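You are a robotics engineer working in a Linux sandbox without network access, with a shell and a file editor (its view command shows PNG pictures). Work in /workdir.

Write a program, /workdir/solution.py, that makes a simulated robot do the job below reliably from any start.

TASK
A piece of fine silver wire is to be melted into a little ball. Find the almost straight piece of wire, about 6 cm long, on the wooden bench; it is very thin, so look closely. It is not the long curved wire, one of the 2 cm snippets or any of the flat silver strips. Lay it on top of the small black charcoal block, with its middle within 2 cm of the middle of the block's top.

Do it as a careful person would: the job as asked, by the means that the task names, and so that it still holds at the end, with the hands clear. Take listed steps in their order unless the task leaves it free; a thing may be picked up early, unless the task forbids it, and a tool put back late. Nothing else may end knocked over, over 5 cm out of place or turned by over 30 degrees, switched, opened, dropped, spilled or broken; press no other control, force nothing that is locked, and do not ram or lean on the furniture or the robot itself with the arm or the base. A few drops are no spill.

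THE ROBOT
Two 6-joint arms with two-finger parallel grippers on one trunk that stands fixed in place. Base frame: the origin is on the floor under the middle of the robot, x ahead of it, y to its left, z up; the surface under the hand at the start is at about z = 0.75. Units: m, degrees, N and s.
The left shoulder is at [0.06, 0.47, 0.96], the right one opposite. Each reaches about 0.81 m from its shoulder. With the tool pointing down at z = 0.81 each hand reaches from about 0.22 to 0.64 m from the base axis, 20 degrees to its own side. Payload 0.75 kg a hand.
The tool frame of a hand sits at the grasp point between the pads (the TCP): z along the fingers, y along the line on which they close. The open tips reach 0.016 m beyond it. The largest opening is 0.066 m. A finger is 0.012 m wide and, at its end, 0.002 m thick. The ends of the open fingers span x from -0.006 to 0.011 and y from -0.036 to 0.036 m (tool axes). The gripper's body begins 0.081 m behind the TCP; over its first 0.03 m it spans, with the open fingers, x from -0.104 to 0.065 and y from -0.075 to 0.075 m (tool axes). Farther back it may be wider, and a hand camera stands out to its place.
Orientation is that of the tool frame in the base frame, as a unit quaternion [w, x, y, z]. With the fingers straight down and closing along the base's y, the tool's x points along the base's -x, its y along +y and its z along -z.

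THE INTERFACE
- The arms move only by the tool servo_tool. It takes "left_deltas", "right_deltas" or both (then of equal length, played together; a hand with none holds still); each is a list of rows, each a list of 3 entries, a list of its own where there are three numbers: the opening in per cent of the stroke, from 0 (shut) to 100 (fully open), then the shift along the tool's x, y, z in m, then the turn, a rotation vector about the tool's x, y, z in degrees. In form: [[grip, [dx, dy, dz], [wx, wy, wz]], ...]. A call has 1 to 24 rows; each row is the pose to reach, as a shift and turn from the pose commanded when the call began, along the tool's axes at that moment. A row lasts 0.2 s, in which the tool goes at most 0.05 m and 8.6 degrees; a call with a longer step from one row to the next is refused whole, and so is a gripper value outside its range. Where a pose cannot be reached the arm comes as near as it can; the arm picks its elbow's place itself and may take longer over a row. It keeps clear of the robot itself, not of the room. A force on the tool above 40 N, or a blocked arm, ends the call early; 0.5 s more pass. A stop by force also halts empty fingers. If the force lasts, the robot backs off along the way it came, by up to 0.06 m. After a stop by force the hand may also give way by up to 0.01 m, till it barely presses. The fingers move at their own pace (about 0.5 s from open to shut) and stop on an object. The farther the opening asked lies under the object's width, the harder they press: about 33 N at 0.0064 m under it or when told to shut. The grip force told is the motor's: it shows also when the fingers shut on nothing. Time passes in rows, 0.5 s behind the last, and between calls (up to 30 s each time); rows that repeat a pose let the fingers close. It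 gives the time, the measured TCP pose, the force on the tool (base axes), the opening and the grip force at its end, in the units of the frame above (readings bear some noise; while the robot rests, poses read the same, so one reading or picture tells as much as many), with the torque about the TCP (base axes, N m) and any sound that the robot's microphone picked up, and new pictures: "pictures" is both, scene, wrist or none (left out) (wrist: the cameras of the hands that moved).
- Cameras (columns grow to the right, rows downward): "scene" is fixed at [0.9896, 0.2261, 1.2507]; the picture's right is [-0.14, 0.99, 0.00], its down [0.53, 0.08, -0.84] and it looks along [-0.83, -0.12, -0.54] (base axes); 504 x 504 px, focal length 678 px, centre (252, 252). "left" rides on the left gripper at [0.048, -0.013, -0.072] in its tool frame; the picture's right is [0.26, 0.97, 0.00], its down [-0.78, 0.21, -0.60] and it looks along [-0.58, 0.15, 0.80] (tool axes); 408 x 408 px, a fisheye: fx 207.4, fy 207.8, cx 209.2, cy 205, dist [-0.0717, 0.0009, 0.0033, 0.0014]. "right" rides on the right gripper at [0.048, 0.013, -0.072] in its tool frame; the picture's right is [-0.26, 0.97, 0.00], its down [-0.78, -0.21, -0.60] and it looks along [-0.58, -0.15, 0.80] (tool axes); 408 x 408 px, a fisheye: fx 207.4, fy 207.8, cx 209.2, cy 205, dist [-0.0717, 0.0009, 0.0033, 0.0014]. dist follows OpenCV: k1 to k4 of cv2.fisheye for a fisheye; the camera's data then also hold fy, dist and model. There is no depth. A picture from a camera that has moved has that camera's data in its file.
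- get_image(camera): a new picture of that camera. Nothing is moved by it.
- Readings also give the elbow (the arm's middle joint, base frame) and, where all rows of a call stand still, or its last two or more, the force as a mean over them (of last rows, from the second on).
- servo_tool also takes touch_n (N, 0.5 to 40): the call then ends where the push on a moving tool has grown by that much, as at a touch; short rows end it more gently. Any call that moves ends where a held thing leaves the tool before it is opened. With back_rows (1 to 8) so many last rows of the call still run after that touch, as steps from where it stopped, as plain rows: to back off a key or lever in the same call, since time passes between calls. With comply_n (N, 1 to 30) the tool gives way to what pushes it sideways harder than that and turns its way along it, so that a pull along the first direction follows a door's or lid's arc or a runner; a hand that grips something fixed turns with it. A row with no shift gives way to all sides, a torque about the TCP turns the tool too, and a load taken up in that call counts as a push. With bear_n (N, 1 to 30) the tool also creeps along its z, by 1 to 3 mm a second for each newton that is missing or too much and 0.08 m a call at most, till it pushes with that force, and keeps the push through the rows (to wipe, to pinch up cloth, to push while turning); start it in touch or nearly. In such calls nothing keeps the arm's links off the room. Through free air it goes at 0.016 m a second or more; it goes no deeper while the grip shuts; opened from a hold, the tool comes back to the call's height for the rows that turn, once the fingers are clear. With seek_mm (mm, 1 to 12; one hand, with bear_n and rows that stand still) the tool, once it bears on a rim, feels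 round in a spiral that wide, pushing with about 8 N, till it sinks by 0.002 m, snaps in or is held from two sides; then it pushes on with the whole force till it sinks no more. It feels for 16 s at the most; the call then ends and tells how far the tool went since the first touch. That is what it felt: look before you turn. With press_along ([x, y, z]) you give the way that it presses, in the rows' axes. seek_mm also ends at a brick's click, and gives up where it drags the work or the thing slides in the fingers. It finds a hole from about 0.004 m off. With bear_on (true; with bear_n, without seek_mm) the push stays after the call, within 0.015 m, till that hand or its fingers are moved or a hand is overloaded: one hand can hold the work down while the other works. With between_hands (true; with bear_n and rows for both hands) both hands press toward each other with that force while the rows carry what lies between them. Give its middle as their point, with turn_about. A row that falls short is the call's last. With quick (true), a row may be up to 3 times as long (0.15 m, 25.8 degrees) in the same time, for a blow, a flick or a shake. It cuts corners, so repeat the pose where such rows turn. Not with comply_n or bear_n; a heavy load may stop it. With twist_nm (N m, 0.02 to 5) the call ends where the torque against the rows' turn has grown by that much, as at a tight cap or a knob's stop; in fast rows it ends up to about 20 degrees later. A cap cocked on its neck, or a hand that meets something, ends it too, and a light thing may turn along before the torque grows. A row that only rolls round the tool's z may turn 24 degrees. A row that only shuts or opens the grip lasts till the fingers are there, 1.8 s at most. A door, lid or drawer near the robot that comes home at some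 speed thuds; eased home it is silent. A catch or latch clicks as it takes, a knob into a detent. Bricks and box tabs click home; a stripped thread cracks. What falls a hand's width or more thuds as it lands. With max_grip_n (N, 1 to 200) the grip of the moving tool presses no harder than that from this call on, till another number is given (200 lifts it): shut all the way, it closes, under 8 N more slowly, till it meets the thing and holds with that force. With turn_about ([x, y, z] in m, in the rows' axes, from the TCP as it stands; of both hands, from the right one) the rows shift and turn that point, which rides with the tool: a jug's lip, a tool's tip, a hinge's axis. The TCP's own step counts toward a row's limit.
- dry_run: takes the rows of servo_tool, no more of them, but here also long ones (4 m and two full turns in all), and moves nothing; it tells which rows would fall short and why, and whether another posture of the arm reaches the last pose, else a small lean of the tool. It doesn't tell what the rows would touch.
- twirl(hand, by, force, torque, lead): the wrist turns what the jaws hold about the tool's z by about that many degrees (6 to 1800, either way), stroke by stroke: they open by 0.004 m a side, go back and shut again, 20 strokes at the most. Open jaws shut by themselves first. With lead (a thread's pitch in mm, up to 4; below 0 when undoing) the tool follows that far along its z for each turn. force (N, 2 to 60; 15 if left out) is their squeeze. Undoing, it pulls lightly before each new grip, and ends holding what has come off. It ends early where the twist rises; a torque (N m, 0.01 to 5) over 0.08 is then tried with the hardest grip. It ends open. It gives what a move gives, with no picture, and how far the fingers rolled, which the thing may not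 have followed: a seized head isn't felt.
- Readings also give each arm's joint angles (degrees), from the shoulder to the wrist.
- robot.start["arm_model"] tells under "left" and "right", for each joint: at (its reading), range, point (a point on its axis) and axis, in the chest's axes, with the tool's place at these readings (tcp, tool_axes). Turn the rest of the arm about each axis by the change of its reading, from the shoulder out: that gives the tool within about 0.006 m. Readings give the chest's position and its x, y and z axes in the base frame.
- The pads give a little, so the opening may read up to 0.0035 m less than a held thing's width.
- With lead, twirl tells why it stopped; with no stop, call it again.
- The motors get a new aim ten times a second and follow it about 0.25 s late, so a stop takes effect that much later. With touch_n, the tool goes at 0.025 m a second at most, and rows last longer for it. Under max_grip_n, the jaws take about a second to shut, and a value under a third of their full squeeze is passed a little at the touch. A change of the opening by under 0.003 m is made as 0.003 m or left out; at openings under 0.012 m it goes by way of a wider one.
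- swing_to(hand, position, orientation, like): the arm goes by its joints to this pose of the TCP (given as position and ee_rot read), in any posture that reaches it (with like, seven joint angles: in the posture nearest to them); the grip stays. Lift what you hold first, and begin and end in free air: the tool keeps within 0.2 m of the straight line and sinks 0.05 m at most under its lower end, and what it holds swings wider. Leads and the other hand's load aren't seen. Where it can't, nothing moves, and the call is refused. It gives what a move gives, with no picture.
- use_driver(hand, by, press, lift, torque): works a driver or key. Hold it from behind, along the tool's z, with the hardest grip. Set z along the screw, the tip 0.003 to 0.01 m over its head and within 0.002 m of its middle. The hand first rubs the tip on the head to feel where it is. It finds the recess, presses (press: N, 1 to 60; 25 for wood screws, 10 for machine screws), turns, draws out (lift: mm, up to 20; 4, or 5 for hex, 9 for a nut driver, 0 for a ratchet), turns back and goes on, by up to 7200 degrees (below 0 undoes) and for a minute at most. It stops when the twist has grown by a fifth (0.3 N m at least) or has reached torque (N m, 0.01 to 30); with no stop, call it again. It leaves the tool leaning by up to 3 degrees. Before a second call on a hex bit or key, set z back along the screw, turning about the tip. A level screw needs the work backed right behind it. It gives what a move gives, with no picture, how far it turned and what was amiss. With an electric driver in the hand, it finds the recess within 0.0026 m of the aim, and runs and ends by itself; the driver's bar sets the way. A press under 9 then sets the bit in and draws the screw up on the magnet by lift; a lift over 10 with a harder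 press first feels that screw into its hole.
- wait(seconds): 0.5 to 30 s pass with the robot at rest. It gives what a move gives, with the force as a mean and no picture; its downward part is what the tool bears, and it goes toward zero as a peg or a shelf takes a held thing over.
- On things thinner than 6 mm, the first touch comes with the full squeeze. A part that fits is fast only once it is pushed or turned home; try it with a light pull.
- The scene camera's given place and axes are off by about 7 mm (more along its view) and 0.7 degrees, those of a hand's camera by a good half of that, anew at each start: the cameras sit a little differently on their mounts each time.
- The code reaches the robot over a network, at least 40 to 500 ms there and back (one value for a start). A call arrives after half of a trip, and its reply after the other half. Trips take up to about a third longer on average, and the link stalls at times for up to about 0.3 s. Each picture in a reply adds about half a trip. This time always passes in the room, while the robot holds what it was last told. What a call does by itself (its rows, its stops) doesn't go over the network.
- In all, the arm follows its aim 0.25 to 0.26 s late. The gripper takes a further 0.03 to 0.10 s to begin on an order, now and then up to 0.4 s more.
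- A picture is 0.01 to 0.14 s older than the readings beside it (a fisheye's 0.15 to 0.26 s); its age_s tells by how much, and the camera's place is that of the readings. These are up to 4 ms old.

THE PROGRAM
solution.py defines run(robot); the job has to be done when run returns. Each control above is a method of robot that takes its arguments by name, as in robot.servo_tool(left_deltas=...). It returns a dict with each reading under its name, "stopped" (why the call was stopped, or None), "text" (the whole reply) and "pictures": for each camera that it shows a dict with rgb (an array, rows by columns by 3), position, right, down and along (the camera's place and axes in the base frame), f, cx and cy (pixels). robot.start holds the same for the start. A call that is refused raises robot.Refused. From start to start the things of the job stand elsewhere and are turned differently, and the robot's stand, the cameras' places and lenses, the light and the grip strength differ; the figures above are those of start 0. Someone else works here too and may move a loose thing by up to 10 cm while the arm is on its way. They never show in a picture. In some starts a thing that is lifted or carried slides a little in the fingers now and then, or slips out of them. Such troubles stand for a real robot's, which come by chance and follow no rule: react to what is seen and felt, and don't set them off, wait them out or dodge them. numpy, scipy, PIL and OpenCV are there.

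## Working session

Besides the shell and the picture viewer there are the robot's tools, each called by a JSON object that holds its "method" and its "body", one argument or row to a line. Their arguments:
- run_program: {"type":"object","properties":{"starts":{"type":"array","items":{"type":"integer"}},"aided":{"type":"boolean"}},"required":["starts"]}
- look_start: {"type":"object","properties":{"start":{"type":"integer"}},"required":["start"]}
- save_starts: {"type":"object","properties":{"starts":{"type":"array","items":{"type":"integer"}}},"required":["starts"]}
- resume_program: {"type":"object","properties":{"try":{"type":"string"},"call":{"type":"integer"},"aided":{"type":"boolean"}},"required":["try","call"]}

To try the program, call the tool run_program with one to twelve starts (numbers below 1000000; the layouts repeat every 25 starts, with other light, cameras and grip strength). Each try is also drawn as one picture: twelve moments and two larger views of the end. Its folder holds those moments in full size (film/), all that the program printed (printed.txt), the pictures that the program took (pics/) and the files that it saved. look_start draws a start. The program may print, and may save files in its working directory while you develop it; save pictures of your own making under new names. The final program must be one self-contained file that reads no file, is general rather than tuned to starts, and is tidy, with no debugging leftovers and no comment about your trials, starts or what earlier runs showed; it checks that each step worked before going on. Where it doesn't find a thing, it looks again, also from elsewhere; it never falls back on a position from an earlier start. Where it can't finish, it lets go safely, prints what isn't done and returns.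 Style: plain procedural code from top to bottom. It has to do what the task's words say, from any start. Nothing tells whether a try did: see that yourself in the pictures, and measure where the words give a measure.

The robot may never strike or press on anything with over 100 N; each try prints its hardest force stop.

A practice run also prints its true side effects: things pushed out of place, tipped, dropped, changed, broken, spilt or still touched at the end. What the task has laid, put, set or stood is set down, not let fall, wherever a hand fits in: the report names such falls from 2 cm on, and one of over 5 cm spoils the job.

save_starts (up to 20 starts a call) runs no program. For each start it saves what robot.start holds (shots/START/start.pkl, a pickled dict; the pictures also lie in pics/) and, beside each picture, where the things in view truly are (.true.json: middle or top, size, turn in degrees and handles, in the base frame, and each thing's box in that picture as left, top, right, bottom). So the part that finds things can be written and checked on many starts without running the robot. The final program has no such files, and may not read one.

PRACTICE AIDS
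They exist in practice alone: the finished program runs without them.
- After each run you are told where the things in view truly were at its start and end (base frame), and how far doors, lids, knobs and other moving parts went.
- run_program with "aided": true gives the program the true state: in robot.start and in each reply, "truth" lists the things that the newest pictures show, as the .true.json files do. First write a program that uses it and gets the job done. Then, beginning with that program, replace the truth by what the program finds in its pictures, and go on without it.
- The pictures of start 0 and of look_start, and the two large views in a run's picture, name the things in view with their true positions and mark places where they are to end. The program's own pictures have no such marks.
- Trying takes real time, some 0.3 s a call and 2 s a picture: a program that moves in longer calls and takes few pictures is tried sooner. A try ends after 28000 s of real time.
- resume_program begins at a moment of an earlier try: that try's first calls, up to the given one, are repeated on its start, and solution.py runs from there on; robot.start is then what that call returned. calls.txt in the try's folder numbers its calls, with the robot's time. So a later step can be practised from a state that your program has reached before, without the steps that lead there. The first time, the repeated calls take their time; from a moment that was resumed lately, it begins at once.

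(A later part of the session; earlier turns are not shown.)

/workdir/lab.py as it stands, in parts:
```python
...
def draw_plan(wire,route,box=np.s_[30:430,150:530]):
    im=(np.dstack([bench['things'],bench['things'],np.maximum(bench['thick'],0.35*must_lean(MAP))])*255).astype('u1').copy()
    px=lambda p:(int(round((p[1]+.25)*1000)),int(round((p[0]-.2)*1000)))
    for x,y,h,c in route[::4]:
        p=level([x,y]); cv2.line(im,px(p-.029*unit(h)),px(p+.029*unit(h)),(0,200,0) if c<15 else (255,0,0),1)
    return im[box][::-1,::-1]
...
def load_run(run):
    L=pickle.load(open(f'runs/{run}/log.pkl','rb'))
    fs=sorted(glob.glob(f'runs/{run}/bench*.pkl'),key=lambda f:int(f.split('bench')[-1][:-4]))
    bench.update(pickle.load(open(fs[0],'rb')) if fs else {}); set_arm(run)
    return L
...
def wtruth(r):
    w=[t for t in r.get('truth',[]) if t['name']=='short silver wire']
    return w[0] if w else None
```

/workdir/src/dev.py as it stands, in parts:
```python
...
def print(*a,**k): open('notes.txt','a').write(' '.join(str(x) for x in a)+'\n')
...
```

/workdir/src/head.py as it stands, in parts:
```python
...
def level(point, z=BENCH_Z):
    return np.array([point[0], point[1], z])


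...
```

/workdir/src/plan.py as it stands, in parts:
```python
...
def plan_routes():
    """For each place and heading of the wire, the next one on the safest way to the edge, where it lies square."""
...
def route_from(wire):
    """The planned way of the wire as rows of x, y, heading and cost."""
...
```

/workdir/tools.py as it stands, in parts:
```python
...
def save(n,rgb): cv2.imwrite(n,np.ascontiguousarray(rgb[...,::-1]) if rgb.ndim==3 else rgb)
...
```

```bash
cd /workdir; cat src/job.py
```

```text
# ---------------------------------------------------------------- moving about and looking

OPEN, SPREAD, AJAR, SHUT = 100, 52, 18, 0
HOVER = 0.033
NOWHERE = np.zeros(MAP.shape[:2], np.float32)
SURVEY = [(0.42, 0.05, 0.94, -45, 10), (0.58, 0.13, 0.94, -30, 15), (0.47, 0.24, 0.94, -30, -5),
          (0.52, 0.18, 0.86, -10, -5), (0.47, 0.07, 0.86, -40, 0), (0.37, 0.0, 0.86, -45, -10),
          (0.36, 0.1, 0.86, -110, 0), (0.37, 0.19, 0.86, 0, -10)]


def crossing(tip, axes, height):
    """Poses on a level, straight way from above the fingertips to above the goal."""
    here, first, last = tip_pose()[0], joints(), joints_for(tip, axes)
    count = int(np.ceil(max(np.linalg.norm((tip - here)[:2]) / 0.06, np.abs(last - first)[3:].max() / 45, 1)))
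    return [(level(here + share * (tip - here), height), arm['twist'] @ forward(first + share * (last - first))[1])
            for share in np.linspace(0, 1, count + 1)]


def travel(robot, tip, axes, grip):
    """Up, across and down to the goal; higher where the way would pass too close to the block or the torch."""
    here, turned = tip_pose()
    room = min(0.012, clearance(here, turned), clearance(tip, axes)) - 0.002
    for height in (0, BENCH_Z + 0.05, 0.93):
        way = crossing(tip, axes, max(here[2], tip[2], height))
        if min(clearance(*pose) for pose in way) > room:
            break
    way = way[int(way[0][0][2] - here[2] < 0.012):len(way) - int(way[-1][0][2] - tip[2] < 0.012)]
    return all(go(robot, *pose, grip, hold=0) for pose in way) and go(robot, tip, axes, grip, hold=2)


def look(robot, reaches=(14, 5, 3)):
    """A picture from the hand. Where it can be fitted to the bench's grain, it also tells where the hand truly is."""
    view = make_view(robot.get_image(camera='left')['pictures']['left'])
    position, axes = read_pose(arm['reply'])
    tip, at, aim = position + axes @ arm['tip'], view['at'], view['axes']
    view['clear'] = clear_of_fingers(view, tip, axes, arm['reply']['left_finger_gap'])
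    view['at'], view['axes'] = tip + arm['shift'] + arm['twist'] @ (at - tip), arm['twist'] @ aim
    fitted = register(view, bench['grain'], reaches) or register(view, bench['grain'], (35, 12, 5, 3))
    if fitted:
        arm['twist'] = fitted['axes'] @ aim.T
        arm['shift'] = fitted['at'] + arm['twist'] @ (tip - at) - tip
    else: note('no registration')  # dev
    LOG[-1].update(view=dict(at=(fitted or view)['at'], axes=(fitted or view)['axes'], fitted=bool(fitted)), pose=(position, axes, arm['reply']['left_finger_gap'], arm['tip']))  # dev
    return dict(fitted or view, fitted=bool(fitted))


def get_ready(robot):
    """Clears the scene camera's view, maps the bench's grain with it and finds the fingertips in the hand's camera."""
    start = robot.start
    arm.update(model=start['arm_model']['left'], chest=np.array(start['chest position']), reply=start,
               command=read_pose(start), grip=OPEN, sag=np.array([0, -0.9, 0, 0, -0.2, 0]),
               tip=np.array([0.004, 0, 0.015]), shift=np.zeros(3), twist=np.eye(3))
    position, axes = read_pose(start, 'right')
    aside = axes.T @ (np.array([0.3, -0.38, 1.05]) - position)
    shares = np.linspace(0, 1, int(np.linalg.norm(aside) / 0.045) + 2)[1:]
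    robot.servo_tool(right_deltas=[[OPEN, list(aside * share), [0, 0, 0]] for share in shares])
    go(robot, np.array([0.3, 0.45, 1.03]), tool_axes(0), OPEN)
    bench['scene'] = make_view(robot.get_image(camera='scene')['pictures']['scene'])
    bench['grain'] = wood_grain(bench['scene'])
    for x, y, z, heading, lean in SURVEY[:3]:
        go(robot, np.array([x, y, z]), tool_axes(heading, lean), OPEN, hold=3)
        view = make_view(robot.get_image(camera='left')['pictures']['left'])
        position, axes = read_pose(arm['reply'])
        tip, miss = find_fingertips(dict(view, at=axes.T @ (view['at'] - position), axes=axes.T @ view['axes']))
        note('tips', np.round(tip * 1000, 1), round(miss, 1))  # dev
        if miss < 2.5:
            arm['tip'] = tip
            return
    raise Stuck("the fingertips were not found in the hand's camera")


def survey(robot, offset):
    """Looks over the bench from above, and finds its edge, the torch, the block and all that shines."""
    views = []
    for x, y, z, heading, lean in SURVEY:
        pose = np.array([x, y, z]) + offset, tool_axes(heading + 500 * offset[1], lean)
        if z < 0.9 and views and 'torch' not in bench:
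            bench['torch'] = find_torch(views + [bench['scene']])
        if (z > 0.9 or 'torch' in bench) and clearance(*pose) > 0.015 and travel(robot, *pose, OPEN):
            views += [view for view in [look(robot, (25, 10, 4))] if view['fitted']]
    if len(views) < 3:
        raise Stuck("the hand's camera does not recognise the bench")
    if 'edge' not in bench:
        bench['scene'], *views = true_up(bench['scene'], views)
    grains = [wood_grain(view) for view in views + [bench['scene']]]
    seen = sum(grain[1] for grain in grains)
    bench['grain'] = sum(grain[0] for grain in grains) / np.maximum(seen, 1), np.minimum(seen, 1)
    bench.update(edge=find_edge(views), torch=find_torch(views), block=find_block(views), shiny=find_shiny(views))
    on_bench, block = depth(MAP) > 0.006, bench['block']
    block['top'] = sum(mottling(view, top_of(block)) / pixel_size(view, block['at']) ** 2
                       for view in views + [bench['scene']] if shown(view, top_of(block)).all())
    bulky = find_bulky(views) & on_bench & ~beside_block(block, 0.02)
    bench['tall'] = cv2.dilate(solid(bulky, 7), disc(25))
    bench['thick'] = (solid(bulky, 7) > 0) | beside_block(block, 0.002)
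    bench['things'] = np.maximum(find_small(bench['shiny']) * on_bench * ~beside_block(block, 0.01), bulky | bench['thick'])
    note('survey', len(views), 'block', mm(block['at']), block['heading'], round(block['score'], 2), 'torch', mm(bench['torch']), 'edge', mm(bench['edge']['at'][0]))  # dev


def lines_in(views, others, bare):
    """The thin lines that these views show, leaving out those that belong to other things."""
    def lines(points, hidden=0.3):
        line, seen = np.array([thin_lines(view, points, bare) for view in views], np.float32).swapaxes(0, 1)
        line = np.sqrt((seen * line ** 2).sum(0) / np.maximum(seen.sum(0), 1))
        return np.where(seen.any(0) & (read_map(others, points) < 0.5), line, np.float32(hidden))

    return lines


def measure_wire(lines, guess, reach, swing):
    """The wire near its guessed place and heading."""
    wires = find_wires(lines, guess['at'], reach, guess['heading'] + np.arange(-swing, swing + 1, 2.5), 0.0005)
    wire = max(wires, key=lambda wire: wire['score'] - 3 * np.linalg.norm(wire['at'] - guess['at']))
    return fit_ends(lines, find_wires(lines, wire['at'], 0.003, wire['heading'] + np.arange(-1.5, 2, 1), 0.0005)[0])


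def look_at_wire(robot, wire, hold, others, reach=0.02, swing=25, sure=0.55):
    """Hovers over the wire with the hand turned for this hold, and measures it; from two places if it shows dimly."""
    tip = hold['tip'] + 0.008 * unit(bearing(-hold['axes'][:, 0]))
    tip = level(tip + max(0.004 - depth(tip), 0) * unit(bench['edge']['heading']), BENCH_Z + HOVER)
    aside = [tip + way * 0.022 * unit(wire['heading']) for way in (1, -1)]
    aside = min(aside, key=lambda place: strain(place, hold['axes']) + (depth(place) < 0.004))
    views, found = [], dict(wire, score=0)
    for place in (tip, aside):
        if found['score'] < sure and travel(robot, place, hold['axes'], hold['grip'] if hold.get('steps', 1) else OPEN):
            views.append(look(robot))
            found = measure_wire(lines_in(views, others, depth(MAP) < 0.004), wire, reach, swing)
            note('  look' + '2' * (len(views) - 1), mm(found['at'][:2]), round(found['heading']), found['side'], 'score %.2f' % found['score'], 'miss', mm([(found['at'] - wire['at']) @ unit(wire['heading']), (found['at'] - wire['at']) @ unit(wire['heading'] + 90)]), round(found['heading'] - wire['heading']), 'truth', wire_truth())  # dev
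    return found


def search_wire(robot):
    """Surveys the bench and looks closely at the likeliest lines, from other places too till one is the wire."""
    for offset in ([0, 0, 0], [-0.03, -0.05, 0], [0.01, 0.05, 0]):
        survey(robot, np.array(offset))
        guesses = find_wires(lambda points: np.where(depth(points) < 0.004, 0.35, shiny_lines(bench['shiny'], points)),
                             level([0.44, 0.09]), 0.25, np.arange(-90, 90, 2.5), 0.001)
        guesses = [guess for guess in guesses if depth(guess['at']) > 0
                   and read_map(bench['thick'], arc(guess, [np.linspace(-0.025, 0.025, 11)])).mean() < 0.15]
        note('guesses', *['%.2f%s' % (g['score'], mm(g['at'][:2])) for g in guesses[:4]])  # dev
        best = dict(score=1.05)
        for guess in guesses[:4]:
            things = bench['things'] * ~beside_wire(guess, 0.003)
            hold = pressing_hold(guess, must_lean(guess['at']))
            if guess['score'] + 0.75 < best['score'] or hold['strain'] > 8:
                continue
            wire = look_at_wire(robot, guess, hold, things, 0.01, 5, 0.75)
            if wire['score'] > 0.55 and wire['score'] + guess['score'] > best['score']:
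                best = dict(score=wire['score'] + guess['score'], wire=wire, things=things * ~beside_wire(wire, 0.003))
        if 'wire' in best:
            touched = (best['things'] > 0.7) & beside_wire(best['wire'], 0.004)
            bench.update(things=best['things'], touched=cv2.dilate(touched.astype(np.uint8), disc(4)))
            return best['wire']
    raise Stuck('the short wire was not found on the bench')


# ---------------------------------------------------------------- sliding the wire to the edge

def pressing_hold(wire, leaning, along=None, turning=0):
    """The easiest pose that presses on the wire: with spread fingers, or with shut ones on one spot."""
    spread = not leaning and along is None
    tip = arc(wire, [-SPAN, SPAN]).mean(0) if spread else arc(wire, along or 0)
    outward = wire['heading'] + 180 * (unit(wire['heading']) @ (tip - shoulder_place()) < 0)
    holds = []
    for heading in (wire['heading'] + 90, wire['heading'] - 90):
        for lean in (10, 16, 22, 28, 34) if leaning else (0,):
            axes = tool_axes(heading, lean, outward)
            cost = max(strain(tip, tool_axes(heading + change, lean, outward)) for change in (0, turning)) + lean / 30
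            change = np.linalg.norm(rotation(axes @ tip_pose()[1].T))
            holds.append(dict(tip=tip + 0.001 * UP, axes=axes, grip=SPREAD if spread else SHUT, strain=cost + 0.15 * change))
    return min(holds, key=lambda hold: hold['strain'])


def overhang(wire):
    """How far the wire's end stands out over the edge, and the wire's heading in over the bench."""
    skew = wrap(wire['heading'] - bench['edge']['heading'], 180)
    return WIRE_LENGTH / 2 - depth(wire['at']) / max(np.cos(np.radians(skew)), 0.1), bench['edge']['heading'] + skew


def next_hold(wire):
    """What to do next with the wire: a hold and the steps (x, y, heading) to slide it by, or none to pick it up."""
    out, inward = overhang(wire)
    skew, start = abs(inward - bench['edge']['heading']), np.r_[wire['at'][:2], wire['heading']]
    inner = np.sign(unit(wire['heading']) @ unit(inward))
    if skew < 22 and out > 0.014:
        tip = arc(wire, inner * (max(out - 0.015, 0.0015) - WIRE_LENGTH / 2))
        return dict(tip=tip, axes=tool_axes(inward + 180, 8), grip=AJAR, steps=[])
    along = np.linspace(-WIRE_LENGTH / 2, WIRE_LENGTH / 2, 30)
    touching = along[read_map(bench['touched'], arc(wire, [along]))[0] > 0.5]
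    if len(touching):  # pressed onto another wire, it would flick that away: first draw it off by its free end
        way = -1 if touching.mean() > 0 else 1
        shift = way * min((way * touching).max() + WIRE_LENGTH / 2 + 0.008, 0.03) * unit(wire['heading'])
        hold = pressing_hold(wire, must_lean(arc(wire, way * 0.02) + shift), way * 0.02)
        return dict(hold, steps=[start + shift * share for share in (0.5, 1)])
    if skew < 18 and out > -0.012:
        shift = (out - 0.019) * unit(inward)
        return dict(pressing_hold(wire, False, inner * 0.012), steps=[start + shift * share for share in (0.5, 1)])
    if depth(arc(wire, [-SPAN, SPAN])).min() < 0.006:
        shift = 0.012 * unit(bench['edge']['heading'])
        return dict(pressing_hold(wire, False, inner * 0.008), steps=[start + shift, start + 2 * shift])
    route = route_from(wire)
    leaning = must_lean(level(route[0]))
    route[:, 2] = start[2] if leaning else route[:, 2]
    pace = np.abs(np.diff(route[:, :3], axis=0, prepend=route[:1, :3]))
    effort = np.cumsum(np.maximum(np.hypot(*pace[:, :2].T) / 0.045, pace[:, 2] / 35) * np.interp(route[:, 3], [3, 10], [1, 1.6]))
    last = max(np.searchsorted(effort, 1) - 1, 1)
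    switch = [k for k in range(4, last) if must_lean(level(route[k])) != leaning]
    last = min([last] + [k + 2 for k in switch])
    count = int(np.ceil(effort[last] * 3.6)) or 1
    steps = [route[round(last * (k + 1) / count), :3] for k in range(count)]
    return dict(pressing_hold(wire, leaning, turning=steps[-1][2] - start[2]), steps=steps)


def slide(robot, wire, hold):
    """One stroke: lands on the wire, slides it by the hold's steps and lifts off. Gives where the wire should be."""
    landed = touch_down(robot, hold['tip'], hold['axes'], hold['grip'])
    rest, (tip, axes) = slack(), tip_pose()
    note('stroke grip', hold['grip'], 'tool', round(bearing(-axes[:, 0])), 'lean', round(np.degrees(np.arccos(-axes[2, 2]))), 'r %.3f' % stretch(tip), 'land', landed, mm([(tip - hold['tip']) @ unit(wire['heading']), (tip - hold['tip']) @ unit(wire['heading'] + 90), tip[2] - BENCH_Z]), 'to', mm(hold['steps'][-1][:2]), round(hold['steps'][-1][2]), 'n', len(hold['steps']))  # dev
    if landed and abs((tip - hold['tip']) @ unit(wire['heading'] + 90)) < 0.0045:
        spins = [turn(np.radians(step[2] - wire['heading']) * UP) for step in hold['steps']]
        drag(robot, [(level(step) + spin @ (tip - wire['at']), spin @ hold['axes']) for step, spin in zip(hold['steps'], spins)])
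        end, turned = tip_pose()
        spin = rotation(turned @ axes.T)[2] * (hold['grip'] == SPREAD)
        wire = dict(wire, at=level(end + turn(spin * UP) @ (wire['at'] - tip)), heading=wire['heading'] + np.degrees(spin))
    lift_off(robot, rest)
    return wire


def slide_to_edge(robot, wire):
    """Stroke by stroke, with a look before each, till the wire's end can be taken. None if the wire is lost."""
    plan_routes()
    pickle.dump({k: v for k, v in bench.items() if k in ('things', 'thick', 'edge', 'torch', 'block', 'shiny')}, open('bench%d.pkl' % len(LOG), 'wb'))  # dev
    for _ in range(45):
        hold = next_hold(wire)
        found = look_at_wire(robot, wire, hold, bench['things'])
        if found['score'] < 0.3:
            found = look_at_wire(robot, wire, dict(hold, grip=OPEN), bench['things'], 0.05, 60)
            if found['score'] < 0.45:
                return None
        wire, hold = found, next_hold(found)
        tip, axes = tip_pose()
        if np.linalg.norm(rotation(hold['axes'] @ axes.T)) < 0.45 and np.linalg.norm((hold['tip'] - tip)[:2]) < 0.05:
            if not hold['steps']:
                return wire
            wire = slide(robot, wire, hold)
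    raise Stuck('the wire could not be slid to the edge')


# ---------------------------------------------------------------- picking it up and laying it down

def wire_in_hand(view, held):
    """Where the wire's middle is, in tool axes, by the arc that runs out from the fingers; None if there is none."""
    tip, axes = tip_pose()
    lines, fits = lines_in([view], NOWHERE, NOWHERE + 1), []
    root, heading = tip + axes @ held['root'], bearing(axes @ held['along'])
    along, across = np.arange(-40, 132) * 0.0005, np.arange(-24, 25) * 0.0005
    curve = 4 * WIRE_BOW / WIRE_LENGTH ** 2 * along * (along - 0.05)
    for swing in range(-36, 37, 2):
        for bow in (-1, 0, 1):
            points = patch(root, heading + swing, along, across) + bow * curve[:, None] * unit(heading + swing + 90)
            line = lines(points[:, 60:], 0.45)
            strength = line[:, :70].mean(1)
            row = 17 + strength[17:32].argmax()
            end = 60 + np.cumsum(line[row - 2:row + 3].max(0) - 0.55).argmax()
            middle = points[row, end - round(WIRE_LENGTH / 0.001)]
            fits.append((strength[row] - np.median(strength), axes.T @ (middle - tip), axes.T @ unit(heading + swing)))
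    score, middle, along = max(fits, key=lambda fit: fit[0])
    note('  in hand %.2f' % score, 'change', mm(middle - held['middle']), round(bearing(axes @ along) - heading), 'at', mm(tip + axes @ middle), wire_truth())  # dev
    if score < 0.35:
        return None
    return dict(held, middle=middle, along=along) if np.linalg.norm(middle - held['middle']) < 0.015 else held


def pinch(robot):
    """Shuts the fingers lightly, since a full squeeze can shoot out so thin a wire; anew if they stop short of it."""
    for limit in (6, 6, 6, 6, 200):
        if arm['grip'] == SHUT:
            play(robot, [(AJAR,) + arm['command']] * 2)
        play(robot, [(SHUT,) + arm['command']] * 2, max_grip_n=limit)
        note('pinch', arm['reply']['left_finger_gap'], arm['reply']['left_finger_force'], wire_truth())  # dev
        if arm['reply']['left_finger_force'] > 1.2:
            return


def pick_up(robot, wire):
    """Takes the wire by the end that stands out, lifts it and brings it in over the bench. None if that fails."""
    hold, inward = next_hold(wire), unit(overhang(wire)[1])
    for place in (hold['tip'], hold['tip'] - 0.003 * inward):
        settle(robot, joints_for(place + 0.008 * UP, hold['axes']), AJAR, step=0.008)
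        settle(robot, joints_for(place - 0.009 * UP, hold['axes']), AJAR, step=0.004)
        tip, axes = tip_pose()
        if tip[2] < BENCH_Z - 0.005:
            break
        note('did not get down', mm(tip - place))  # dev
    else:
        go(robot, tip + HOVER * UP, axes, AJAR, step=0.008)
        return None
    pinch(robot)
    tip, axes = tip_pose()
    held = dict(root=axes.T @ (level(tip) - tip), middle=axes.T @ (wire['at'] - tip), along=axes.T @ inward)
    note('gripped', mm(tip - hold['tip']), 'overhang', mm(overhang(wire)[0]))  # dev
    go(robot, level(tip, BENCH_Z + 0.008), axes, SHUT, step=0.005)
    go(robot, level(tip + 0.06 * inward, BENCH_Z + HOVER), axes, SHUT, step=0.012, hold=2)
    held = wire_in_hand(look(robot), held) or wire_in_hand(nudge(robot), held)
    if not held:
        let_go(robot, level(tip + 0.06 * inward, BENCH_Z + 0.003), axes)
    return held


def nudge(robot):
    """Another look from a little aside, in other light."""
    tip, axes = tip_pose()
    go(robot, tip, turn(0.3 * UP * np.sign(-joints()[5])) @ axes, arm['grip'], hold=2)
    return look(robot)


def laying_pose(held, block):
    """The easiest pose that holds the wire level, its middle over the block's and the fingertips just above the top."""
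    along, poses = held['along'], []
    down = UP - along[2] * along
    down /= np.linalg.norm(down)
    upright, now = np.array([along, np.cross(-down, along), -down]), tip_pose()[1]
    for heading in range(-180, 180, 15):
        for roll in range(-30, 31, 6):
            axes = turn(np.radians(heading) * UP) @ turn([np.radians(roll), 0, 0]) @ upright
            tip = level(block['at'] - axes @ held['middle'], BENCH_Z + BLOCK[2] + 0.003)
            askew = abs(np.sin(np.radians(heading - block['heading'])))
            change = np.linalg.norm(rotation(axes @ now.T))
            poses.append((strain(tip + 0.015 * UP, axes) + abs(roll) / 40 + 0.6 * askew + 0.1 * change, tip, axes))
    note('lay strain %.1f' % min(p[0] for p in poses))  # dev
    return min(poses, key=lambda pose: pose[0])[1:]


def carry(robot, tip, axes):
    """Brings the held wire there low over the bench, so that it cannot fall far."""
    way = crossing(tip, axes, BENCH_Z + HOVER + 0.002)
    return all(go(robot, *pose, SHUT, step=0.02, hold=2 * (pose is way[-1])) for pose in way[1:])


def let_go(robot, tip, axes):
    """Lowers the fingertips to that place, opens them a little and rises."""
    settle(robot, joints_for(tip, axes), SHUT, step=0.004)
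    note('down', mm(tip_pose()[0] - tip), wire_truth())  # dev
    play(robot, [(7,) + arm['command']] * 4)
    note('loose', arm['reply']['left_finger_gap'], wire_truth())  # dev
    go(robot, tip + 0.012 * UP, axes, AJAR, step=0.004, max_grip_n=200)
    go(robot, tip + 0.03 * UP, axes, OPEN, hold=2)


def lay_down(robot, held):
    """Carries the wire to the block and sets it down there; back on the bench if the block has been moved."""
    home, (tip, axes) = tip_pose(), laying_pose(held, bench['block'])
    carry(robot, home[0] + 0.02 * unit(bench['edge']['heading']), axes)
    carry(robot, tip, axes)
    view = look(robot)
    held = wire_in_hand(view, held) or held
    block = recognise_block(view, bench['block']) or recognise_block(nudge(robot), bench['block'])
    note('tool', round(bearing(-axes[:, 0])), round(np.degrees(np.arccos(-axes[2, 2]))), 'block', mm(bench['block']['at']), mm(truth_of('charcoal block')['centre']))  # dev
    if not block:
        carry(robot, *home)
        let_go(robot, level(home[0], BENCH_Z + 0.003), home[1])
        return None
    bench['block'], tip = block, level(block['at'] - axes @ held['middle'], tip[2])
    carry(robot, tip, axes)
    let_go(robot, tip, axes)
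    return dict(at=block['at'] + BLOCK[2] * UP, heading=bearing(axes @ held['along']))


def lies_on_block(robot, laid):
    """Looks at the block's top from up to three places, till the wire is seen near its middle."""
    (tip, axes), views = tip_pose(), []
    for shift in (0.005, -0.02, 0.02):
        place = tip + shift * unit(laid['heading'] + 180) + abs(shift) * UP
        if strain(place, axes) < strain(tip, axes) + 3 and go(robot, place, axes, OPEN, hold=2):
            views.append(look(robot))
            wire = measure_wire(lines_in(views, NOWHERE, NOWHERE + 1), laid, 0.022, 35)
            note('laid %.2f' % wire['score'], mm(wire['at'] - laid['at']), wire_truth(), mm(truth_of('charcoal block')['centre']))  # dev
            block = recognise_block(views[-1], bench['block'])
            if block and wire['score'] > 0.3 and np.linalg.norm((wire['at'] - block['at'])[:2]) < 0.018:
                return True
    return False


def do_job(robot):
    get_ready(robot)
    wire = None
    for _ in range(6):
        wire = slide_to_edge(robot, wire or search_wire(robot))
        held = wire and pick_up(robot, wire)
        if held:
            wire, laid = None, lay_down(robot, held)
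            if laid and lies_on_block(robot, laid):
                return
    raise Stuck('the wire did not stay in the fingers')


def run(robot):
    try:
        do_job(robot)
        print('Done: the wire lies on the charcoal block.')
    except (Stuck, robot.Refused) as reason:
        print('Not done: the wire is not seen to lie on the block;', reason)
        note('Not done:', reason)  # dev
    tip, axes = tip_pose()
    go(robot, level(tip, max(tip[2], 0.95)), axes, OPEN)
```

```bash
cd /workdir; cat src/tail.py; cat nt.sh; ls runs/050; for s in runs/050/*/; do echo $s; done; cat lab.py t4.py t5.py
```

```text
import pickle, time
LOG=[]
def note(*a): open('notes.txt','a').write(' '.join(str(x) for x in a)+'\n')
def mm(v): return np.round(np.array(v)*1000).astype(int).tolist()
def truth_of(name):
    for r in LOG[::-1]:
        for t in r.get('truth',[]):
            if t['name']==name: return t
def wire_truth():
    t=truth_of('short silver wire')
    return (mm(t['centre']),t.get('yaw'),t.get('tilt')) if t else None
class Spy:
    def __init__(s,robot): s.r=robot; s.start=robot.start; s.Refused=robot.Refused; LOG.append(robot.start)
    def __getattr__(s,n):
        def f(**k):
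            r=getattr(s.r,n)(**k); LOG.append(r)
            if r.get('stopped'): note('STOPPED',len(LOG)-1,r['stopped'][:70])
            return r
        return f
real_run=run
def run(robot):
    try: real_run(Spy(robot))
    finally:
        pickle.dump(LOG,open('log.pkl','wb'))
# compact notes: nt.sh run [from] [count]
sed -e 's/truth (\(\[[^]]*\]\), \([-0-9]*\)\.0, \([0-9]*\))/T\1 \2 \3/' -e 's/, /,/g' -e 's/stroke grip/S/' -e 's/land True//' -e 's/ score//' -e 's/,750\]/]/g' runs/$1/notes.txt | tail -n +${2:-1} | head -n ${3:-200} | cut -c1-120
runs/050/*/
import pickle,numpy as np,cv2,time,glob,sys
for f in ('head','cam','find'): exec(open(f'src/{f}.py').read())
from tools import sheet,save
def views_of(run):
    L=pickle.load(open(f'runs/{run}/log.pkl','rb')); out=[]
    T={}
    for r in L:
        for t in r.get('truth',[]): T.setdefault(t['name'],t)
    scene=make_view([r for r in L[1:] if 'scene' in r.get('pictures',{})][0]['pictures']['scene'])
    for r in L:
        if 'view' in r:
            v=make_view(r['pictures']['left']); v['raw']=(v['at'],v['axes']); p,R,g,t=r['pose']; v['clear']=clear_of_fingers(v,p+R@t,R,g); v.update(r['view']); v['pose']=r.get('pose'); out.append(v)
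    return scene,out,T
def ortho(v,img=None,z=0.75,box=np.s_[20:480,130:560]):
    return sample(v,v['rgb'] if img is None else img,MAP[box]+[0,0,z-0.75],cv2.INTER_CUBIC)[::-1,::-1]
for f in ('arm','plan'): exec(open(f'src/{f}.py').read())
def set_arm(run):
    r=pickle.load(open(f'runs/{run}/log.pkl','rb'))[0]
    arm.update(model=r['arm_model']['left'],chest=np.array(r['chest position']),shift=np.zeros(3),twist=np.eye(3),tip=np.array([0.004,0,0.015]))
def draw_plan(wire,route,box=np.s_[30:430,150:530]):
    im=(np.dstack([bench['things'],bench['things'],np.maximum(bench['thick'],0.35*must_lean(MAP))])*255).astype('u1').copy()
    px=lambda p:(int(round((p[1]+.25)*1000)),int(round((p[0]-.2)*1000)))
    for x,y,h,c in route[::4]:
        p=level([x,y]); cv2.line(im,px(p-.029*unit(h)),px(p+.029*unit(h)),(0,200,0) if c<15 else (255,0,0),1)
    return im[box][::-1,::-1]
def note(*a): pass
exec(open('src/job.py').read())
def load_run(run):
    L=pickle.load(open(f'runs/{run}/log.pkl','rb'))
    fs=sorted(glob.glob(f'runs/{run}/bench*.pkl'),key=lambda f:int(f.split('bench')[-1][:-4]))
    bench.update(pickle.load(open(fs[0],'rb')) if fs else {}); set_arm(run)
    return L
def view_at(L,i):
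    r=L[i]; v=make_view(r['pictures']['left']); p,R,g,t=r['pose']; v['clear']=clear_of_fingers(v,p+R@t,R,g); v.update(r['view']); return v
def looks(L): return [i for i,r in enumerate(L) if 'view' in r]
def wtruth(r):
    w=[t for t in r.get('truth',[]) if t['name']=='short silver wire']
    return w[0] if w else None
exec(open('lab.py').read())
def show(run,a,b):
    L=load_run(run); tw=np.eye(3); sh=np.zeros(3)
    for i,r in enumerate(L[:b]):
        if 'view' in r:
            v=make_view(r['pictures']['left']); p,R,g,t=r['pose']; tip=p+R@t
            tw=r['view']['axes']@v['axes'].T; sh=r['view']['at']+tw@(tip-v['at'])-tip
        elif r.get('left_position') is not None and i>=a:
            p,R=read_pose(r); P=p+R@t+sh; A=tw@R; w=wtruth(r)
            print(i,np.round(P*1000-[0,0,750],1),'lev %.1f pitch %.1f h%d'%(np.degrees(A[2,1]),np.degrees(A[2,0]),wrap(bearing(-A[:,0])+90,180)),r['left_finger_gap'],r['left_contact_force'],w and (w['centre'],w['yaw'],w['tilt']))
show(sys.argv[1],int(sys.argv[2]),int(sys.argv[3]))
exec(open('lab.py').read())
run=sys.argv[1]; name=sys.argv[2]
L=load_run(run); last=None
for i,r in enumerate(L):
    for t in r.get('truth',[]):
        if t['name']==name:
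            s=(tuple(np.round(t['centre'],3)),t.get('yaw'),t.get('tilt'))
            if s!=last: print(i,s); last=s
print(looks(L)[:30])ls: cannot access 'runs/050': No such file or directory
```

```bash
cd /workdir; ls runs | tail -22; for d in runs/050_*; do echo $d; ls $d | head -20 | tr '\n' ' '; done
```

```text
044_start2
044_start28
044_start32
045_start1
045_start13
045_start14
045_start2
046_start10
046_start12
046_start4
046_start5
046_start6
047_start10
048_start10
049_start10
050_start0
050_start10
050_start11
050_start12
050_start32
050_start8
050_start9
runs/050_start0
bench41.pkl calls.txt film film.png log.pkl notes.txt pics printed.txt solution.py runs/050_start10
bench41.pkl calls.txt film film.png log.pkl notes.txt pics printed.txt solution.py runs/050_start11
bench258.pkl bench41.pkl calls.txt film film.png log.pkl notes.txt pics printed.txt solution.py runs/050_start12
bench47.pkl calls.txt film film.png log.pkl notes.txt pics printed.txt solution.py runs/050_start32
calls.txt film film.png log.pkl notes.txt pics printed.txt solution.py runs/050_start8
bench41.pkl calls.txt film film.png log.pkl notes.txt pics printed.txt solution.py runs/050_start9
calls.txt film film.png log.pkl notes.txt pics printed.txt solution.py 
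```

```bash
cd /workdir; for s in 0 11; do echo == $s; sh nt.sh 050_start$s; done
```

```text
== 0
tips [ 6.6 -3.7 12.7] 1.0
survey 8 block [497,57] 30 0.88 torch [575,-70] edge 249
guesses 0.84[535,143] 0.43[481,220] 0.41[486,167] 0.38[566,140]
  look [535,142] -68 1 0.82 miss [1,0] 0 T[541,146] -90 0
  look [536,143] -66 1 0.84 miss [0,1] 2 T[541,146] -90 0
S 52 tool 24 lean 0 r 0.584  [2,2,0] to [514,147] -90 n 4
  look [516,145] -92 1 0.93 miss [3,2] -2 T[522,147] -114 0
S 52 tool -2 lean 0 r 0.562  [-1,1,0] to [509,140] -123 n 4
  look [512,138] -121 1 0.83 miss [0,2] 3 T[518,138] -144 0
S 52 tool -30 lean 1 r 0.561  [1,1,0] to [486,101] -132 n 4
  look [487,104] -134 1 0.84 miss [0,-1] -2 T[493,103] -156 0
S 52 tool -43 lean 0 r 0.561  [0,0,0] to [464,81] -135 n 4
  look [467,80] -135 1 0.85 miss [-1,2] 0 T[472,79] -158 0
S 52 tool -45 lean 1 r 0.563  [1,1,0] to [447,58] -122 n 4
  look [447,60] -123 1 0.79 miss [-3,-1] -2 T[452,59] -146 0
S 52 tool -33 lean 0 r 0.563  [1,0,0] to [432,32] -120 n 4
  look [432,34] -121 1 0.86 miss [-1,0] -1 T[437,32] -143 0
S 52 tool -31 lean 1 r 0.571  [-2,-2,0] to [418,6] -135 n 4
  look [420,7] -135 1 0.90 miss [0,1] 0 T[425,4] -158 0
S 52 tool -44 lean 0 r 0.585  [2,-1,0] to [403,-12] -135 n 3
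  look [402,-2] -138 1 0.27 miss [-2,-4] -3 T[408,-4] -161 0
  look2 [404,-1] -140 -1 0.81 miss [-3,-4] -4 T[405,0] -115 180
S 52 tool -50 lean 0 r 0.578 land False [0,-2,1] to [391,-21] -143 n 3
  look [398,-6] -141 -1 0.81 miss [7,-1] -1 T[400,-5] -116 180
S 52 tool -51 lean 0 r 0.583  [-1,2,0] to [387,-24] -142 n 3
  look [402,-10] -149 1 0.16 miss [-7,1] -7 T[406,-8,752] -130 117
  look2 [402,-10] -149 1 0.16 miss [-7,1] -7 T[401,-11] -114 180
  look [399,-12] -138 -1 0.82 miss [-4,1] 4 T[401,-11] -114 180
STOPPED 189 stopped in row 6 (left hand): the force on the tool passed its limit a
S 52 tool -46 lean 4 r 0.573 land False [-1,-13,1] to [378,-30] -135 n 3
  look [399,-12] -138 -1 0.78 miss [0,0] 0 T[401,-11] -114 180
S 52 tool -48 lean 2 r 0.595 land False [0,10,27] to [378,-30] -135 n 3
  look [399,-13] -138 -1 0.87 miss [1,0] 0 T[401,-11] -114 180
S 0 tool -48 lean 10 r 0.588  [0,0,0] to [368,-33] -138 n 4
  look [390,-19] -130 -1 0.56 miss [-21,5] 9 T[391,-19] -106 180
S 0 tool -40 lean 22 r 0.590  [1,1,0] to [363,-34] -130 n 4
  look [379,-30] -129 -1 0.57 miss [-11,9] 1 T[381,-29] -105 180
S 0 tool -39 lean 22 r 0.592  [-1,0,0] to [350,-29] -129 n 3
  look [354,-31] -130 1 0.79 miss [-2,3] -1 T[359,-34] -154 0
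S 52 tool -40 lean 0 r 0.581  [-1,1,0] to [313,-16] -132 n 4
  look [316,-15] -130 1 0.85 miss [0,1] 1 T[319,-19] -154 0
S 52 tool -40 lean 0 r 0.548  [-1,1,0] to [310,-15] -158 n 4
  look [310,-16] -152 1 0.89 miss [1,-1] 5 T[313,-20] -174 0
S 52 tool -62 lean 1 r 0.541  [1,-2,0] to [295,-15] -180 n 4
  look [300,-15] -179 1 0.75 miss [1,3] 2 T[302,-19] 158 0
S 52 tool -89 lean 0 r 0.537  [-1,0,0] to [280,-15] -180 n 2
  look [281,-14] -181 1 0.78 miss [-1,1] -1 T[283,-19] 156 0
S 0 tool -91 lean 1 r 0.531  [0,-3,0] to [259,-14] -181 n 2
  look [261,-15] -182 -1 0.62 miss [-2,3] -1 T[261,-16,749] -172 111
pinch 0.0007 0.6 ([261,-16,749],177.0,88)
pinch 0.0002 3.9 ([261,-16],-174.0,104)
gripped [0,-3,-9] overhang 18
  in hand 0.79 change [-2,-2,0] 2 at [319,-14,792] ([322,-16,791],-175.0,103)
lay strain 0.8
  in hand 0.75 change [5,2,0] -2 at [494,60,790] ([502,65,790],67.0,112)
  block seen 0.71 [1,-1,0]
tool 59 14 block [497,57] [501,57,760]
down [0,1,1] ([505,62,782],66.0,109)
loose 0.0044 ([504,63,770],80.0,180)
laid 0.82 [2,9,0] ([504,63,770],80.0,180) [501,57,760]
  block seen 0.85 [-1,1,0]
== 11
tips [-1.9  2.4 14.4] 0.7
survey 8 block [581,59] 0 0.7 torch [582,-65] edge 254
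guesses 0.95[445,64] 0.50[419,-96] 0.46[482,222] 0.40[303,-61]
  look [446,63] -66 1 0.87 miss [2,0] 1 T[446,60] -90 0
  look [446,63] -68 1 0.92 miss [0,0] -2 T[446,60] -90 0
S 52 tool -158 lean 1 r 0.566  [3,1,0] to [439,43] -99 n 4
  look [443,41] -96 1 0.73 miss [1,3] 3 T[443,36] -118 0
S 52 tool -5 lean 1 r 0.579  [1,0,-1] to [431,19] -121 n 4
  look [429,21] -126 1 0.77 miss [-4,-1] -4 T[429,14] -149 0
S 52 tool -36 lean 0 r 0.587  [0,1,0] to [416,1] -138 n 3
  look [418,2] -138 1 0.76 miss [-1,0] 0 T[418,-5] -161 0
S 0 tool -48 lean 10 r 0.596  [-1,0,-1] to [389,-18] -138 n 4
  look [399,-12] -143 -1 0.90 miss [-4,2] -5 T[396,-15] -119 180
S 0 tool -54 lean 10 r 0.596  [0,0,-2] to [364,-27] -143 n 4
  look [379,-24] -144 1 0.84 miss [-12,7] -1 T[378,-31] -166 0
S 0 tool -54 lean 10 r 0.592  [-3,-1,-1] to [351,-24] -144 n 3
  look [371,-25] -143 -1 0.84 miss [-10,10] 2 T[368,-28] -120 180
S 0 tool -52 lean 10 r 0.593  [-1,3,1] to [350,-21] -143 n 2
  look [350,-18] -150 -1 0.78 miss [0,-1] -8 T[346,-22] -127 180
S 52 tool -60 lean 0 r 0.571  [-1,-1,-1] to [323,5] -159 n 3
  look [324,5] -159 -1 0.82 miss [-2,1] 0 T[320,2] -135 180
S 52 tool -69 lean 0 r 0.538  [1,0,-1] to [299,20] -180 n 4
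  look [302,21] -179 -1 0.82 miss [-2,0] 1 T[299,18] -157 180
S 52 tool -89 lean 0 r 0.513  [2,-1,-1] to [283,24] -180 n 2
  look [287,27] -180 -1 0.82 miss [-1,-1] -1 T[284,24] -156 180
S 0 tool -90 lean 0 r 0.507  [1,0,-1] to [264,27] -180 n 2
  look [266,28] -181 -1 0.71 miss [1,1] -1 T[263,25] -156 180
pinch 0.0 5.3 ([263,26,752],-150.0,167)
gripped [1,-2,-8] overhang 16
  in hand 0.73 change [0,-1,0] 6 at [324,31,790] ([322,28,792],-150.0,167)
lay strain 1.6
STOPPED 199 stopped in row 7 (left hand): the held thing left the tool; the comman
  in hand 0.24 change [-10,10,-4] -34 at [570,62,798] ([283,35],29.0,0)
  block seen 0.98 [0,0,0]
tool 44 31 block [581,59] [578,56,760]
down [1,-1,-1] ([283,35],29.0,0)
loose 0.0038 ([283,35],29.0,0)
laid 0.21 [6,1,0] ([283,35],29.0,0) [577,57,760]
  block seen 0.87 [-1,0,0]
laid 0.21 [7,1,0] ([283,35],29.0,0) [577,57,760]
  block seen 0.97 [-1,0,0]
laid 0.24 [8,1,0] ([283,35],29.0,0) [577,57,760]
  block seen 0.94 [-1,0,0]
survey 8 block [577,60] 0 0.69 torch [582,-65] edge 253
guesses 0.80[290,40] 0.44[490,230] 0.44[313,204] 0.41[518,17]
  look [289,40] 52 1 0.78 miss [-1,0] -1 T[283,35] 29 0
  look [289,39] 52 1 0.75 miss [0,0] 0 T[283,35] 29 0
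S 52 tool -38 lean 1 r 0.489  [-1,0,0] to [289,39] 15 n 4
  look [289,41] 21 1 0.80 miss [2,4] 7 T[285,38] -2 0
S 52 tool -68 lean 0 r 0.487  [-1,2,-1] to [283,42] 0 n 2
  look [286,45] 0 1 0.79 miss [2,4] 1 T[281,42] -23 0
S 0 tool -89 lean 1 r 0.490  [0,0,-1] to [264,45] 0 n 2
STOPPED 290 stopped in row 6 (left hand): the force on the tool passed its limit a
  look [267,50] 2 1 0.70 miss [0,4] 2 T[263,47] -22 0
pinch 0.0 7.9 ([263,49,753],-14.0,21)
gripped [1,-1,-9] overhang 15
  in hand 0.72 change [-1,-1,0] 4 at [327,55,792] ([324,53,795],-14.0,21)
lay strain 1.5
  in hand 0.69 change [-1,-2,1] 2 at [571,46,799] ([571,41,803],-152.0,50)
  block seen 0.96 [0,0,0]
tool 46 31 block [577,60] [577,57,760]
down [1,1,1] ([578,56,785],-152.0,49)
loose 0.0042 ([579,53,770],-167.0,0)
laid 0.54 [2,-1,0] ([579,53,770],-167.0,0) [577,57,760]
  block seen 0.71 [-1,0,0]
```

```bash
cd /workdir; for s in 10 12; do echo == $s; sh nt.sh 050_start$s | tail -14; done
```

```text
== 10
  look [268,155] -2 -1 0.37 miss [3,2] -2 T[256,148,749] 3 100
  look2 [267,155] -2 -1 0.45 miss [3,2] -2 T[256,148,749] 3 100
pinch 0.0008 0.2 ([256,147,749],-2.0,88)
pinch 0.0006 4.4 ([256,147,749],-1.0,91)
gripped [-2,1,-11] overhang 17
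  in hand 0.67 change [-4,2,1] 0 at [322,155,793] ([317,149,792],-2.0,90)
lay strain 0.8
  in hand 0.55 change [4,1,-1] -2 at [541,134,799] ([539,134,798],-92.0,85)
  block seen 0.84 [0,0,0]
tool 91 10 block [540,139] [537,136,760]
down [0,0,0] ([538,138,783],-93.0,85)
loose 0.0049 ([538,138,770],-114.0,0)
laid 0.53 [-2,0,0] ([538,138,770],-114.0,0) [537,136,760]
  block seen 0.96 [0,0,0]
== 12
pinch 0.0012 0.1 ([265,-7],-19.0,0)
pinch 0.0 0.1 ([265,-7],-19.0,0)
pinch 0.0012 0.0 ([265,-7],-19.0,0)
pinch 0.0 18.6 ([267,-7,753],-17.0,24)
gripped [-1,0,-7] overhang 15
  in hand 0.71 change [4,0,0] 4 at [336,-16,790] ([327,-6,793],-18.0,19)
lay strain 0.1
  in hand 0.78 change [-9,-1,1] 0 at [458,102,794] ([452,115,797],39.0,19)
  block seen 0.90 [0,0,0]
tool -124 7 block [466,102] [457,107,760]
down [0,1,1] ([461,116,784],39.0,20)
loose 0.0039 ([461,116,771],86.0,180)
laid 0.54 [1,11,0] ([461,116,771],86.0,180) [457,107,760]
  block seen 0.93 [0,0,0]
```

```bash
cd /workdir; sh nt.sh 050_start9; echo; sh nt.sh 050_start8; cat runs/050_start8/printed.txt
```

```text
tips [ 7.  -0.6  5. ] 1.4
survey 8 block [594,78] 0 0.54 torch [580,-27] edge 238
guesses 0.44[374,278] 0.44[410,-99] 0.43[262,-1] 0.42[476,273]
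  look [374,274] -94 1 0.20 miss [4,0] -4 T[520,35] -90 0
  look2 [374,274] -94 -1 0.20 miss [4,0] -4 T[520,35] -90 0
  look [409,-141] -81 1 0.22 miss [42,-1] 9 T[520,35] -90 0
  look2 [405,-143] -103 -1 0.19 miss [44,-5] -13 T[520,35] -90 0
  look [258,23] 95 1 0.19 miss [23,6] 10 T[520,35] -90 0
  look2 [255,-9] 86 -1 0.15 miss [-9,6] 1 T[520,35] -90 0
  look [472,266] 40 1 0.50 miss [-7,-3] -2 T[520,35] -90 0
  look2 [472,266] 41 1 0.48 miss [-8,-3] -1 T[520,35] -90 0
survey 8 block [594,77] 0 0.54 torch [582,-25] edge 237
guesses 0.71[514,30] 0.53[439,230] 0.39[582,219] 0.38[445,125]
  look [511,36] -66 -1 0.02 miss [-7,0] 2 T[520,35] -90 0
  look2 [513,30] -67 1 0.42 miss [-1,0] 0 T[520,35] -90 0
  look [442,233] 43 -1 0.11 miss [4,0] 1 T[520,35] -90 0
  look2 [440,231] 43 -1 0.09 miss [1,-1] 1 T[520,35] -90 0
  look [583,210] -83 1 0.23 miss [9,0] 4 T[520,35] -90 0
  look2 [584,209] -84 1 0.26 miss [10,1] 4 T[520,35] -90 0
  look [436,150] -67 -1 0.23 miss [-27,-3] 11 T[520,35] -90 0
  look2 [444,128] -74 -1 0.24 miss [-3,0] 3 T[520,35] -90 0
survey 8 block [592,77] 0 0.51 torch [579,-29] edge 238
guesses 0.50[515,27] 0.46[408,-61] 0.43[259,32] 0.41[301,248]
  look [524,-5] -73 -1 0.13 miss [32,-5] -8 T[520,35] -90 0
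  look2 [513,30] -67 1 0.44 miss [-4,0] -2 T[520,35] -90 0
  look [412,-98] -78 1 0.12 miss [37,4] 12 T[520,35] -90 0
  look2 [413,-100] -77 1 0.13 miss [39,5] 13 T[520,35] -90 0
  look [258,29] -84 -1 0.24 miss [3,-1] 6 T[520,35] -90 0
  look2 [258,28] -84 -1 0.19 miss [4,-1] 6 T[520,35] -90 0
  look [303,210] 100 -1 0.20 miss [-38,-4] 12 T[520,35] -90 0
  look2 [301,229] 94 -1 0.20 miss [-19,-1] 6 T[520,35] -90 0
Not done: the short wire was not found on the bench

tips [ 2.1  0.7 22.6] 1.3
survey 8 block [612,88] 10 0.49 torch [586,-77] edge 251
guesses 0.87[520,151] 0.47[588,172] 0.44[451,285] 0.38[302,-70]
  look [521,147] -67 1 0.84 miss [4,0] 1 T[518,155] -90 0
  look [521,148] -67 1 0.80 miss [-1,0] 0 T[518,155] -90 0
S 52 tool 23 lean 1 r 0.556  [2,-2,1] to [523,144] -98 n 3
  look [524,149] -71 1 0.61 miss [-7,0] 27 T[522,153] -93 0
  look [524,148] -70 1 0.83 miss [2,0] 0 T[522,153] -93 0
S 52 tool 20 lean 0 r 0.558  [-1,1,2] to [523,147] -105 n 4
  look [527,148] -79 1 0.62 miss [-3,5] 27 T[526,152] -101 0
  look [527,146] -78 1 0.81 miss [2,0] 1 T[526,152] -101 0
S 52 tool 12 lean 0 r 0.563  [1,0,2] to [525,146] -111 n 4
  look [528,148] -85 1 0.48 miss [-2,5] 27 T[527,152] -107 0
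  look2 [528,146] -85 1 0.67 miss [-1,6] 27 T[527,152] -107 0
  look [529,147] -84 1 0.72 miss [0,1] 1 T[527,152] -107 0
S 52 tool 6 lean 0 r 0.564  [1,0,2] to [522,142] -118 n 4
  look [521,141] -111 1 0.72 miss [1,-1] 7 T[520,145] -135 0
S 52 tool -21 lean 0 r 0.564  [2,1,2] to [497,103] -122 n 4
  look [500,105] -118 1 0.77 miss [-1,2] 3 T[499,110] -140 0
S 52 tool -28 lean 0 r 0.567  [-1,0,2] to [478,79] -142 n 4
  look [482,83] -138 1 0.71 miss [-6,0] 5 T[480,86] -160 0
S 52 tool -48 lean 0 r 0.571  [-1,1,2] to [454,45] -135 n 4
  look [456,49] -133 1 0.86 miss [-4,-2] 2 T[455,52] -156 0
S 52 tool -42 lean 0 r 0.576  [0,1,2] to [436,10] -135 n 4
  look [439,12] -135 1 0.63 miss [-4,1] 1 T[439,16] -159 0
S 0 tool -45 lean 10 r 0.592  [1,2,2] to [408,-14] -135 n 4
  look [419,-8] -137 1 0.63 miss [-9,2] -2 T[419,-4] -160 0
S 0 tool -47 lean 16 r 0.594  [-1,2,3] to [389,-27] -137 n 4
  look [409,-14] -138 -1 0.13 miss [-23,4] -1 T[411,-3] -115 180
  look2 [422,-2] -140 1 0.19 miss [-41,5] -4 T[411,-3] -115 180
  look [414,-10] -140 -1 0.25 miss [-29,5] -3 T[411,-3] -115 180
  look2 [414,-10] -139 -1 0.52 miss [-29,5] -2 T[411,-3] -115 180
S 0 tool -48 lean 17 r 0.594  [1,3,3] to [384,-30] -139 n 4
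  look [388,-26] -139 -1 0.70 miss [-3,-1] -1 T[383,-20] -116 180
S 0 tool -49 lean 28 r 0.591  [0,3,2] to [354,-35] -139 n 4
  look [389,-12] -137 -1 0.07 miss [-41,3] 2 T[398,-67] -175 0
  look2 [325,-74] -130 -1 0.05 miss [47,8] 9 T[398,-67] -175 0
  look [378,-100] -80 1 0.21 miss [25,63] 60 T[398,-67] -175 0
  look2 [355,-77] -81 1 0.10 miss [27,30] 58 T[398,-67] -175 0
survey 8 block [613,88] 10 0.52 torch [586,-77] edge 251
guesses 0.82[399,-70] 0.49[473,287] 0.39[433,168] 0.36[375,277]
  look [469,285] -3 -1 0.16 miss [-4,-2] -3 T[398,-67] -175 0
  look2 [461,286] -1 -1 0.09 miss [-12,-1] -1 T[398,-67] -175 0
  look [435,163] 42 -1 0.14 miss [-2,-5] 2 T[398,-67] -175 0
  look2 [430,159] 43 -1 0.14 miss [-8,-5] 3 T[398,-67] -175 0
  look [372,277] -1 -1 0.21 miss [-3,0] -1 T[398,-67] -175 0
  look2 [379,276] -2 1 0.49 miss [4,-1] -2 T[398,-67] -175 0
survey 8 block [614,89] 10 0.49 torch [587,-76] edge 251
guesses 0.72[400,-69] 0.54[272,-21] 0.41[581,183] 0.37[474,207]
  look [269,-30] -93 -1 0.19 miss [9,-3] -3 T[398,-67] -175 0
  look2 [275,-59] -79 1 0.17 miss [38,3] 11 T[398,-67] -175 0
  look [590,152] -91 -1 0.21 miss [31,3] -11 T[398,-67] -175 0
  look2 [587,188] -83 -1 0.16 miss [-4,7] -3 T[398,-67] -175 0
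  look [478,208] 50 -1 0.35 miss [4,-1] 7 T[398,-67] -175 0
  look2 [476,207] 47 -1 0.37 miss [2,-1] 4 T[398,-67] -175 0
survey 8 block [610,87] 10 0.45 torch [587,-78] edge 251
guesses 0.68[396,-72] 0.46[586,183] 0.45[302,-66] 0.44[481,213]
  look [589,166] -86 -1 0.19 miss [17,1] -4 T[398,-67] -175 0
  look2 [587,183] -84 -1 0.21 miss [0,1] -1 T[398,-67] -175 0
  look [303,-69] -89 -1 0.21 miss [3,1] 1 T[398,-67] -175 0
  look2 [303,-70] -89 -1 0.21 miss [4,1] 1 T[398,-67] -175 0
  look [479,209] 41 1 0.41 miss [-5,-1] -2 T[398,-67] -175 0
  look2 [478,208] 40 1 0.40 miss [-6,-1] -3 T[398,-67] -175 0
Not done: the short wire was not found on the bench
Not done: the wire is not seen to lie on the block; the short wire was not found on the bench
```

```bash
cd /workdir; cat > t8.py <<'E'
exec(open('lab.py').read())
ims=[]
for run in sys.argv[1:]:
    L=load_run(run); w=[wtruth(r) for r in L if wtruth(r)][0]
    wire=dict(at=level(w['centre']),heading=-66,side=1)
    t=time.time(); plan_routes(); route=route_from(wire); print(run,'cost',round(route[:,3].sum()),len(route),round(time.time()-t,1))
    ims.append(cv2.resize(draw_plan(wire,route),None,fx=1.3,fy=1.3,interpolation=cv2.INTER_AREA))
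save('o.png',np.hstack(ims))
E
python3 t8.py 050_start8 050_start0 050_start11; cat tools.py
```

```text
050_start8 cost 286 112 1.6
050_start0 cost 371 101 1.5
050_start11 cost 197 66 1.6
import json,pickle,numpy as np,cv2
def truth(s):
    out={}
    for c in ['scene','left','right']:
        for t in json.load(open(f'shots/{s}/pics/000_{c}.true.json'))['things']:
            out.setdefault(t['name'],t)
    return out
def load(s): return pickle.load(open(f'shots/{s}/start.pkl','rb'))
def save(n,rgb): cv2.imwrite(n,np.ascontiguousarray(rgb[...,::-1]) if rgb.ndim==3 else rgb)
def project(p,P):
    P=np.asarray(P,float); d=P-p['position']
    x=d@p['right']; y=d@p['down']; z=d@p['along']
    if p.get('model')=='fisheye':
        r=np.hypot(x,y)+1e-12; th=np.arctan2(r,z); k=p['dist']; t2=th*th
        td=th*(1+t2*(k[0]+t2*(k[1]+t2*(k[2]+t2*k[3]))))
        return p['cx']+p['f']*td*x/r, p['cy']+p['fy']*td*y/r
    return p['cx']+p['f']*x/z, p['cy']+p.get('fy',p['f'])*y/z
def top(p,x0,x1,y0,y1,res,z=0.75):
    X,Y=np.meshgrid(np.arange(x1,x0,-res),np.arange(y1,y0,-res),indexing='ij')
    u,v=project(p,np.dstack([X,Y,X*0+z]))
    return cv2.remap(p['rgb'],(u-.5).astype('f4'),(v-.5).astype('f4'),cv2.INTER_CUBIC)
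def sheet(ims,n,name,scale=1):
    ims=[cv2.resize(np.ascontiguousarray(i if i.ndim==3 else np.dstack([i]*3)),None,fx=scale,fy=scale,interpolation=cv2.INTER_CUBIC) for i in ims]
    H=max(i.shape[0] for i in ims); W=max(i.shape[1] for i in ims)
    ims=[np.pad(i,((0,H-i.shape[0]),(0,W-i.shape[1]),(0,0))) for i in ims]
    while len(ims)%n: ims.append(ims[0]*0)
    save(name,np.vstack([np.hstack(ims[i:i+n]) for i in range(0,len(ims),n)]))
def log(run): return pickle.load(open(f'runs/{run}/log.pkl','rb'))
```

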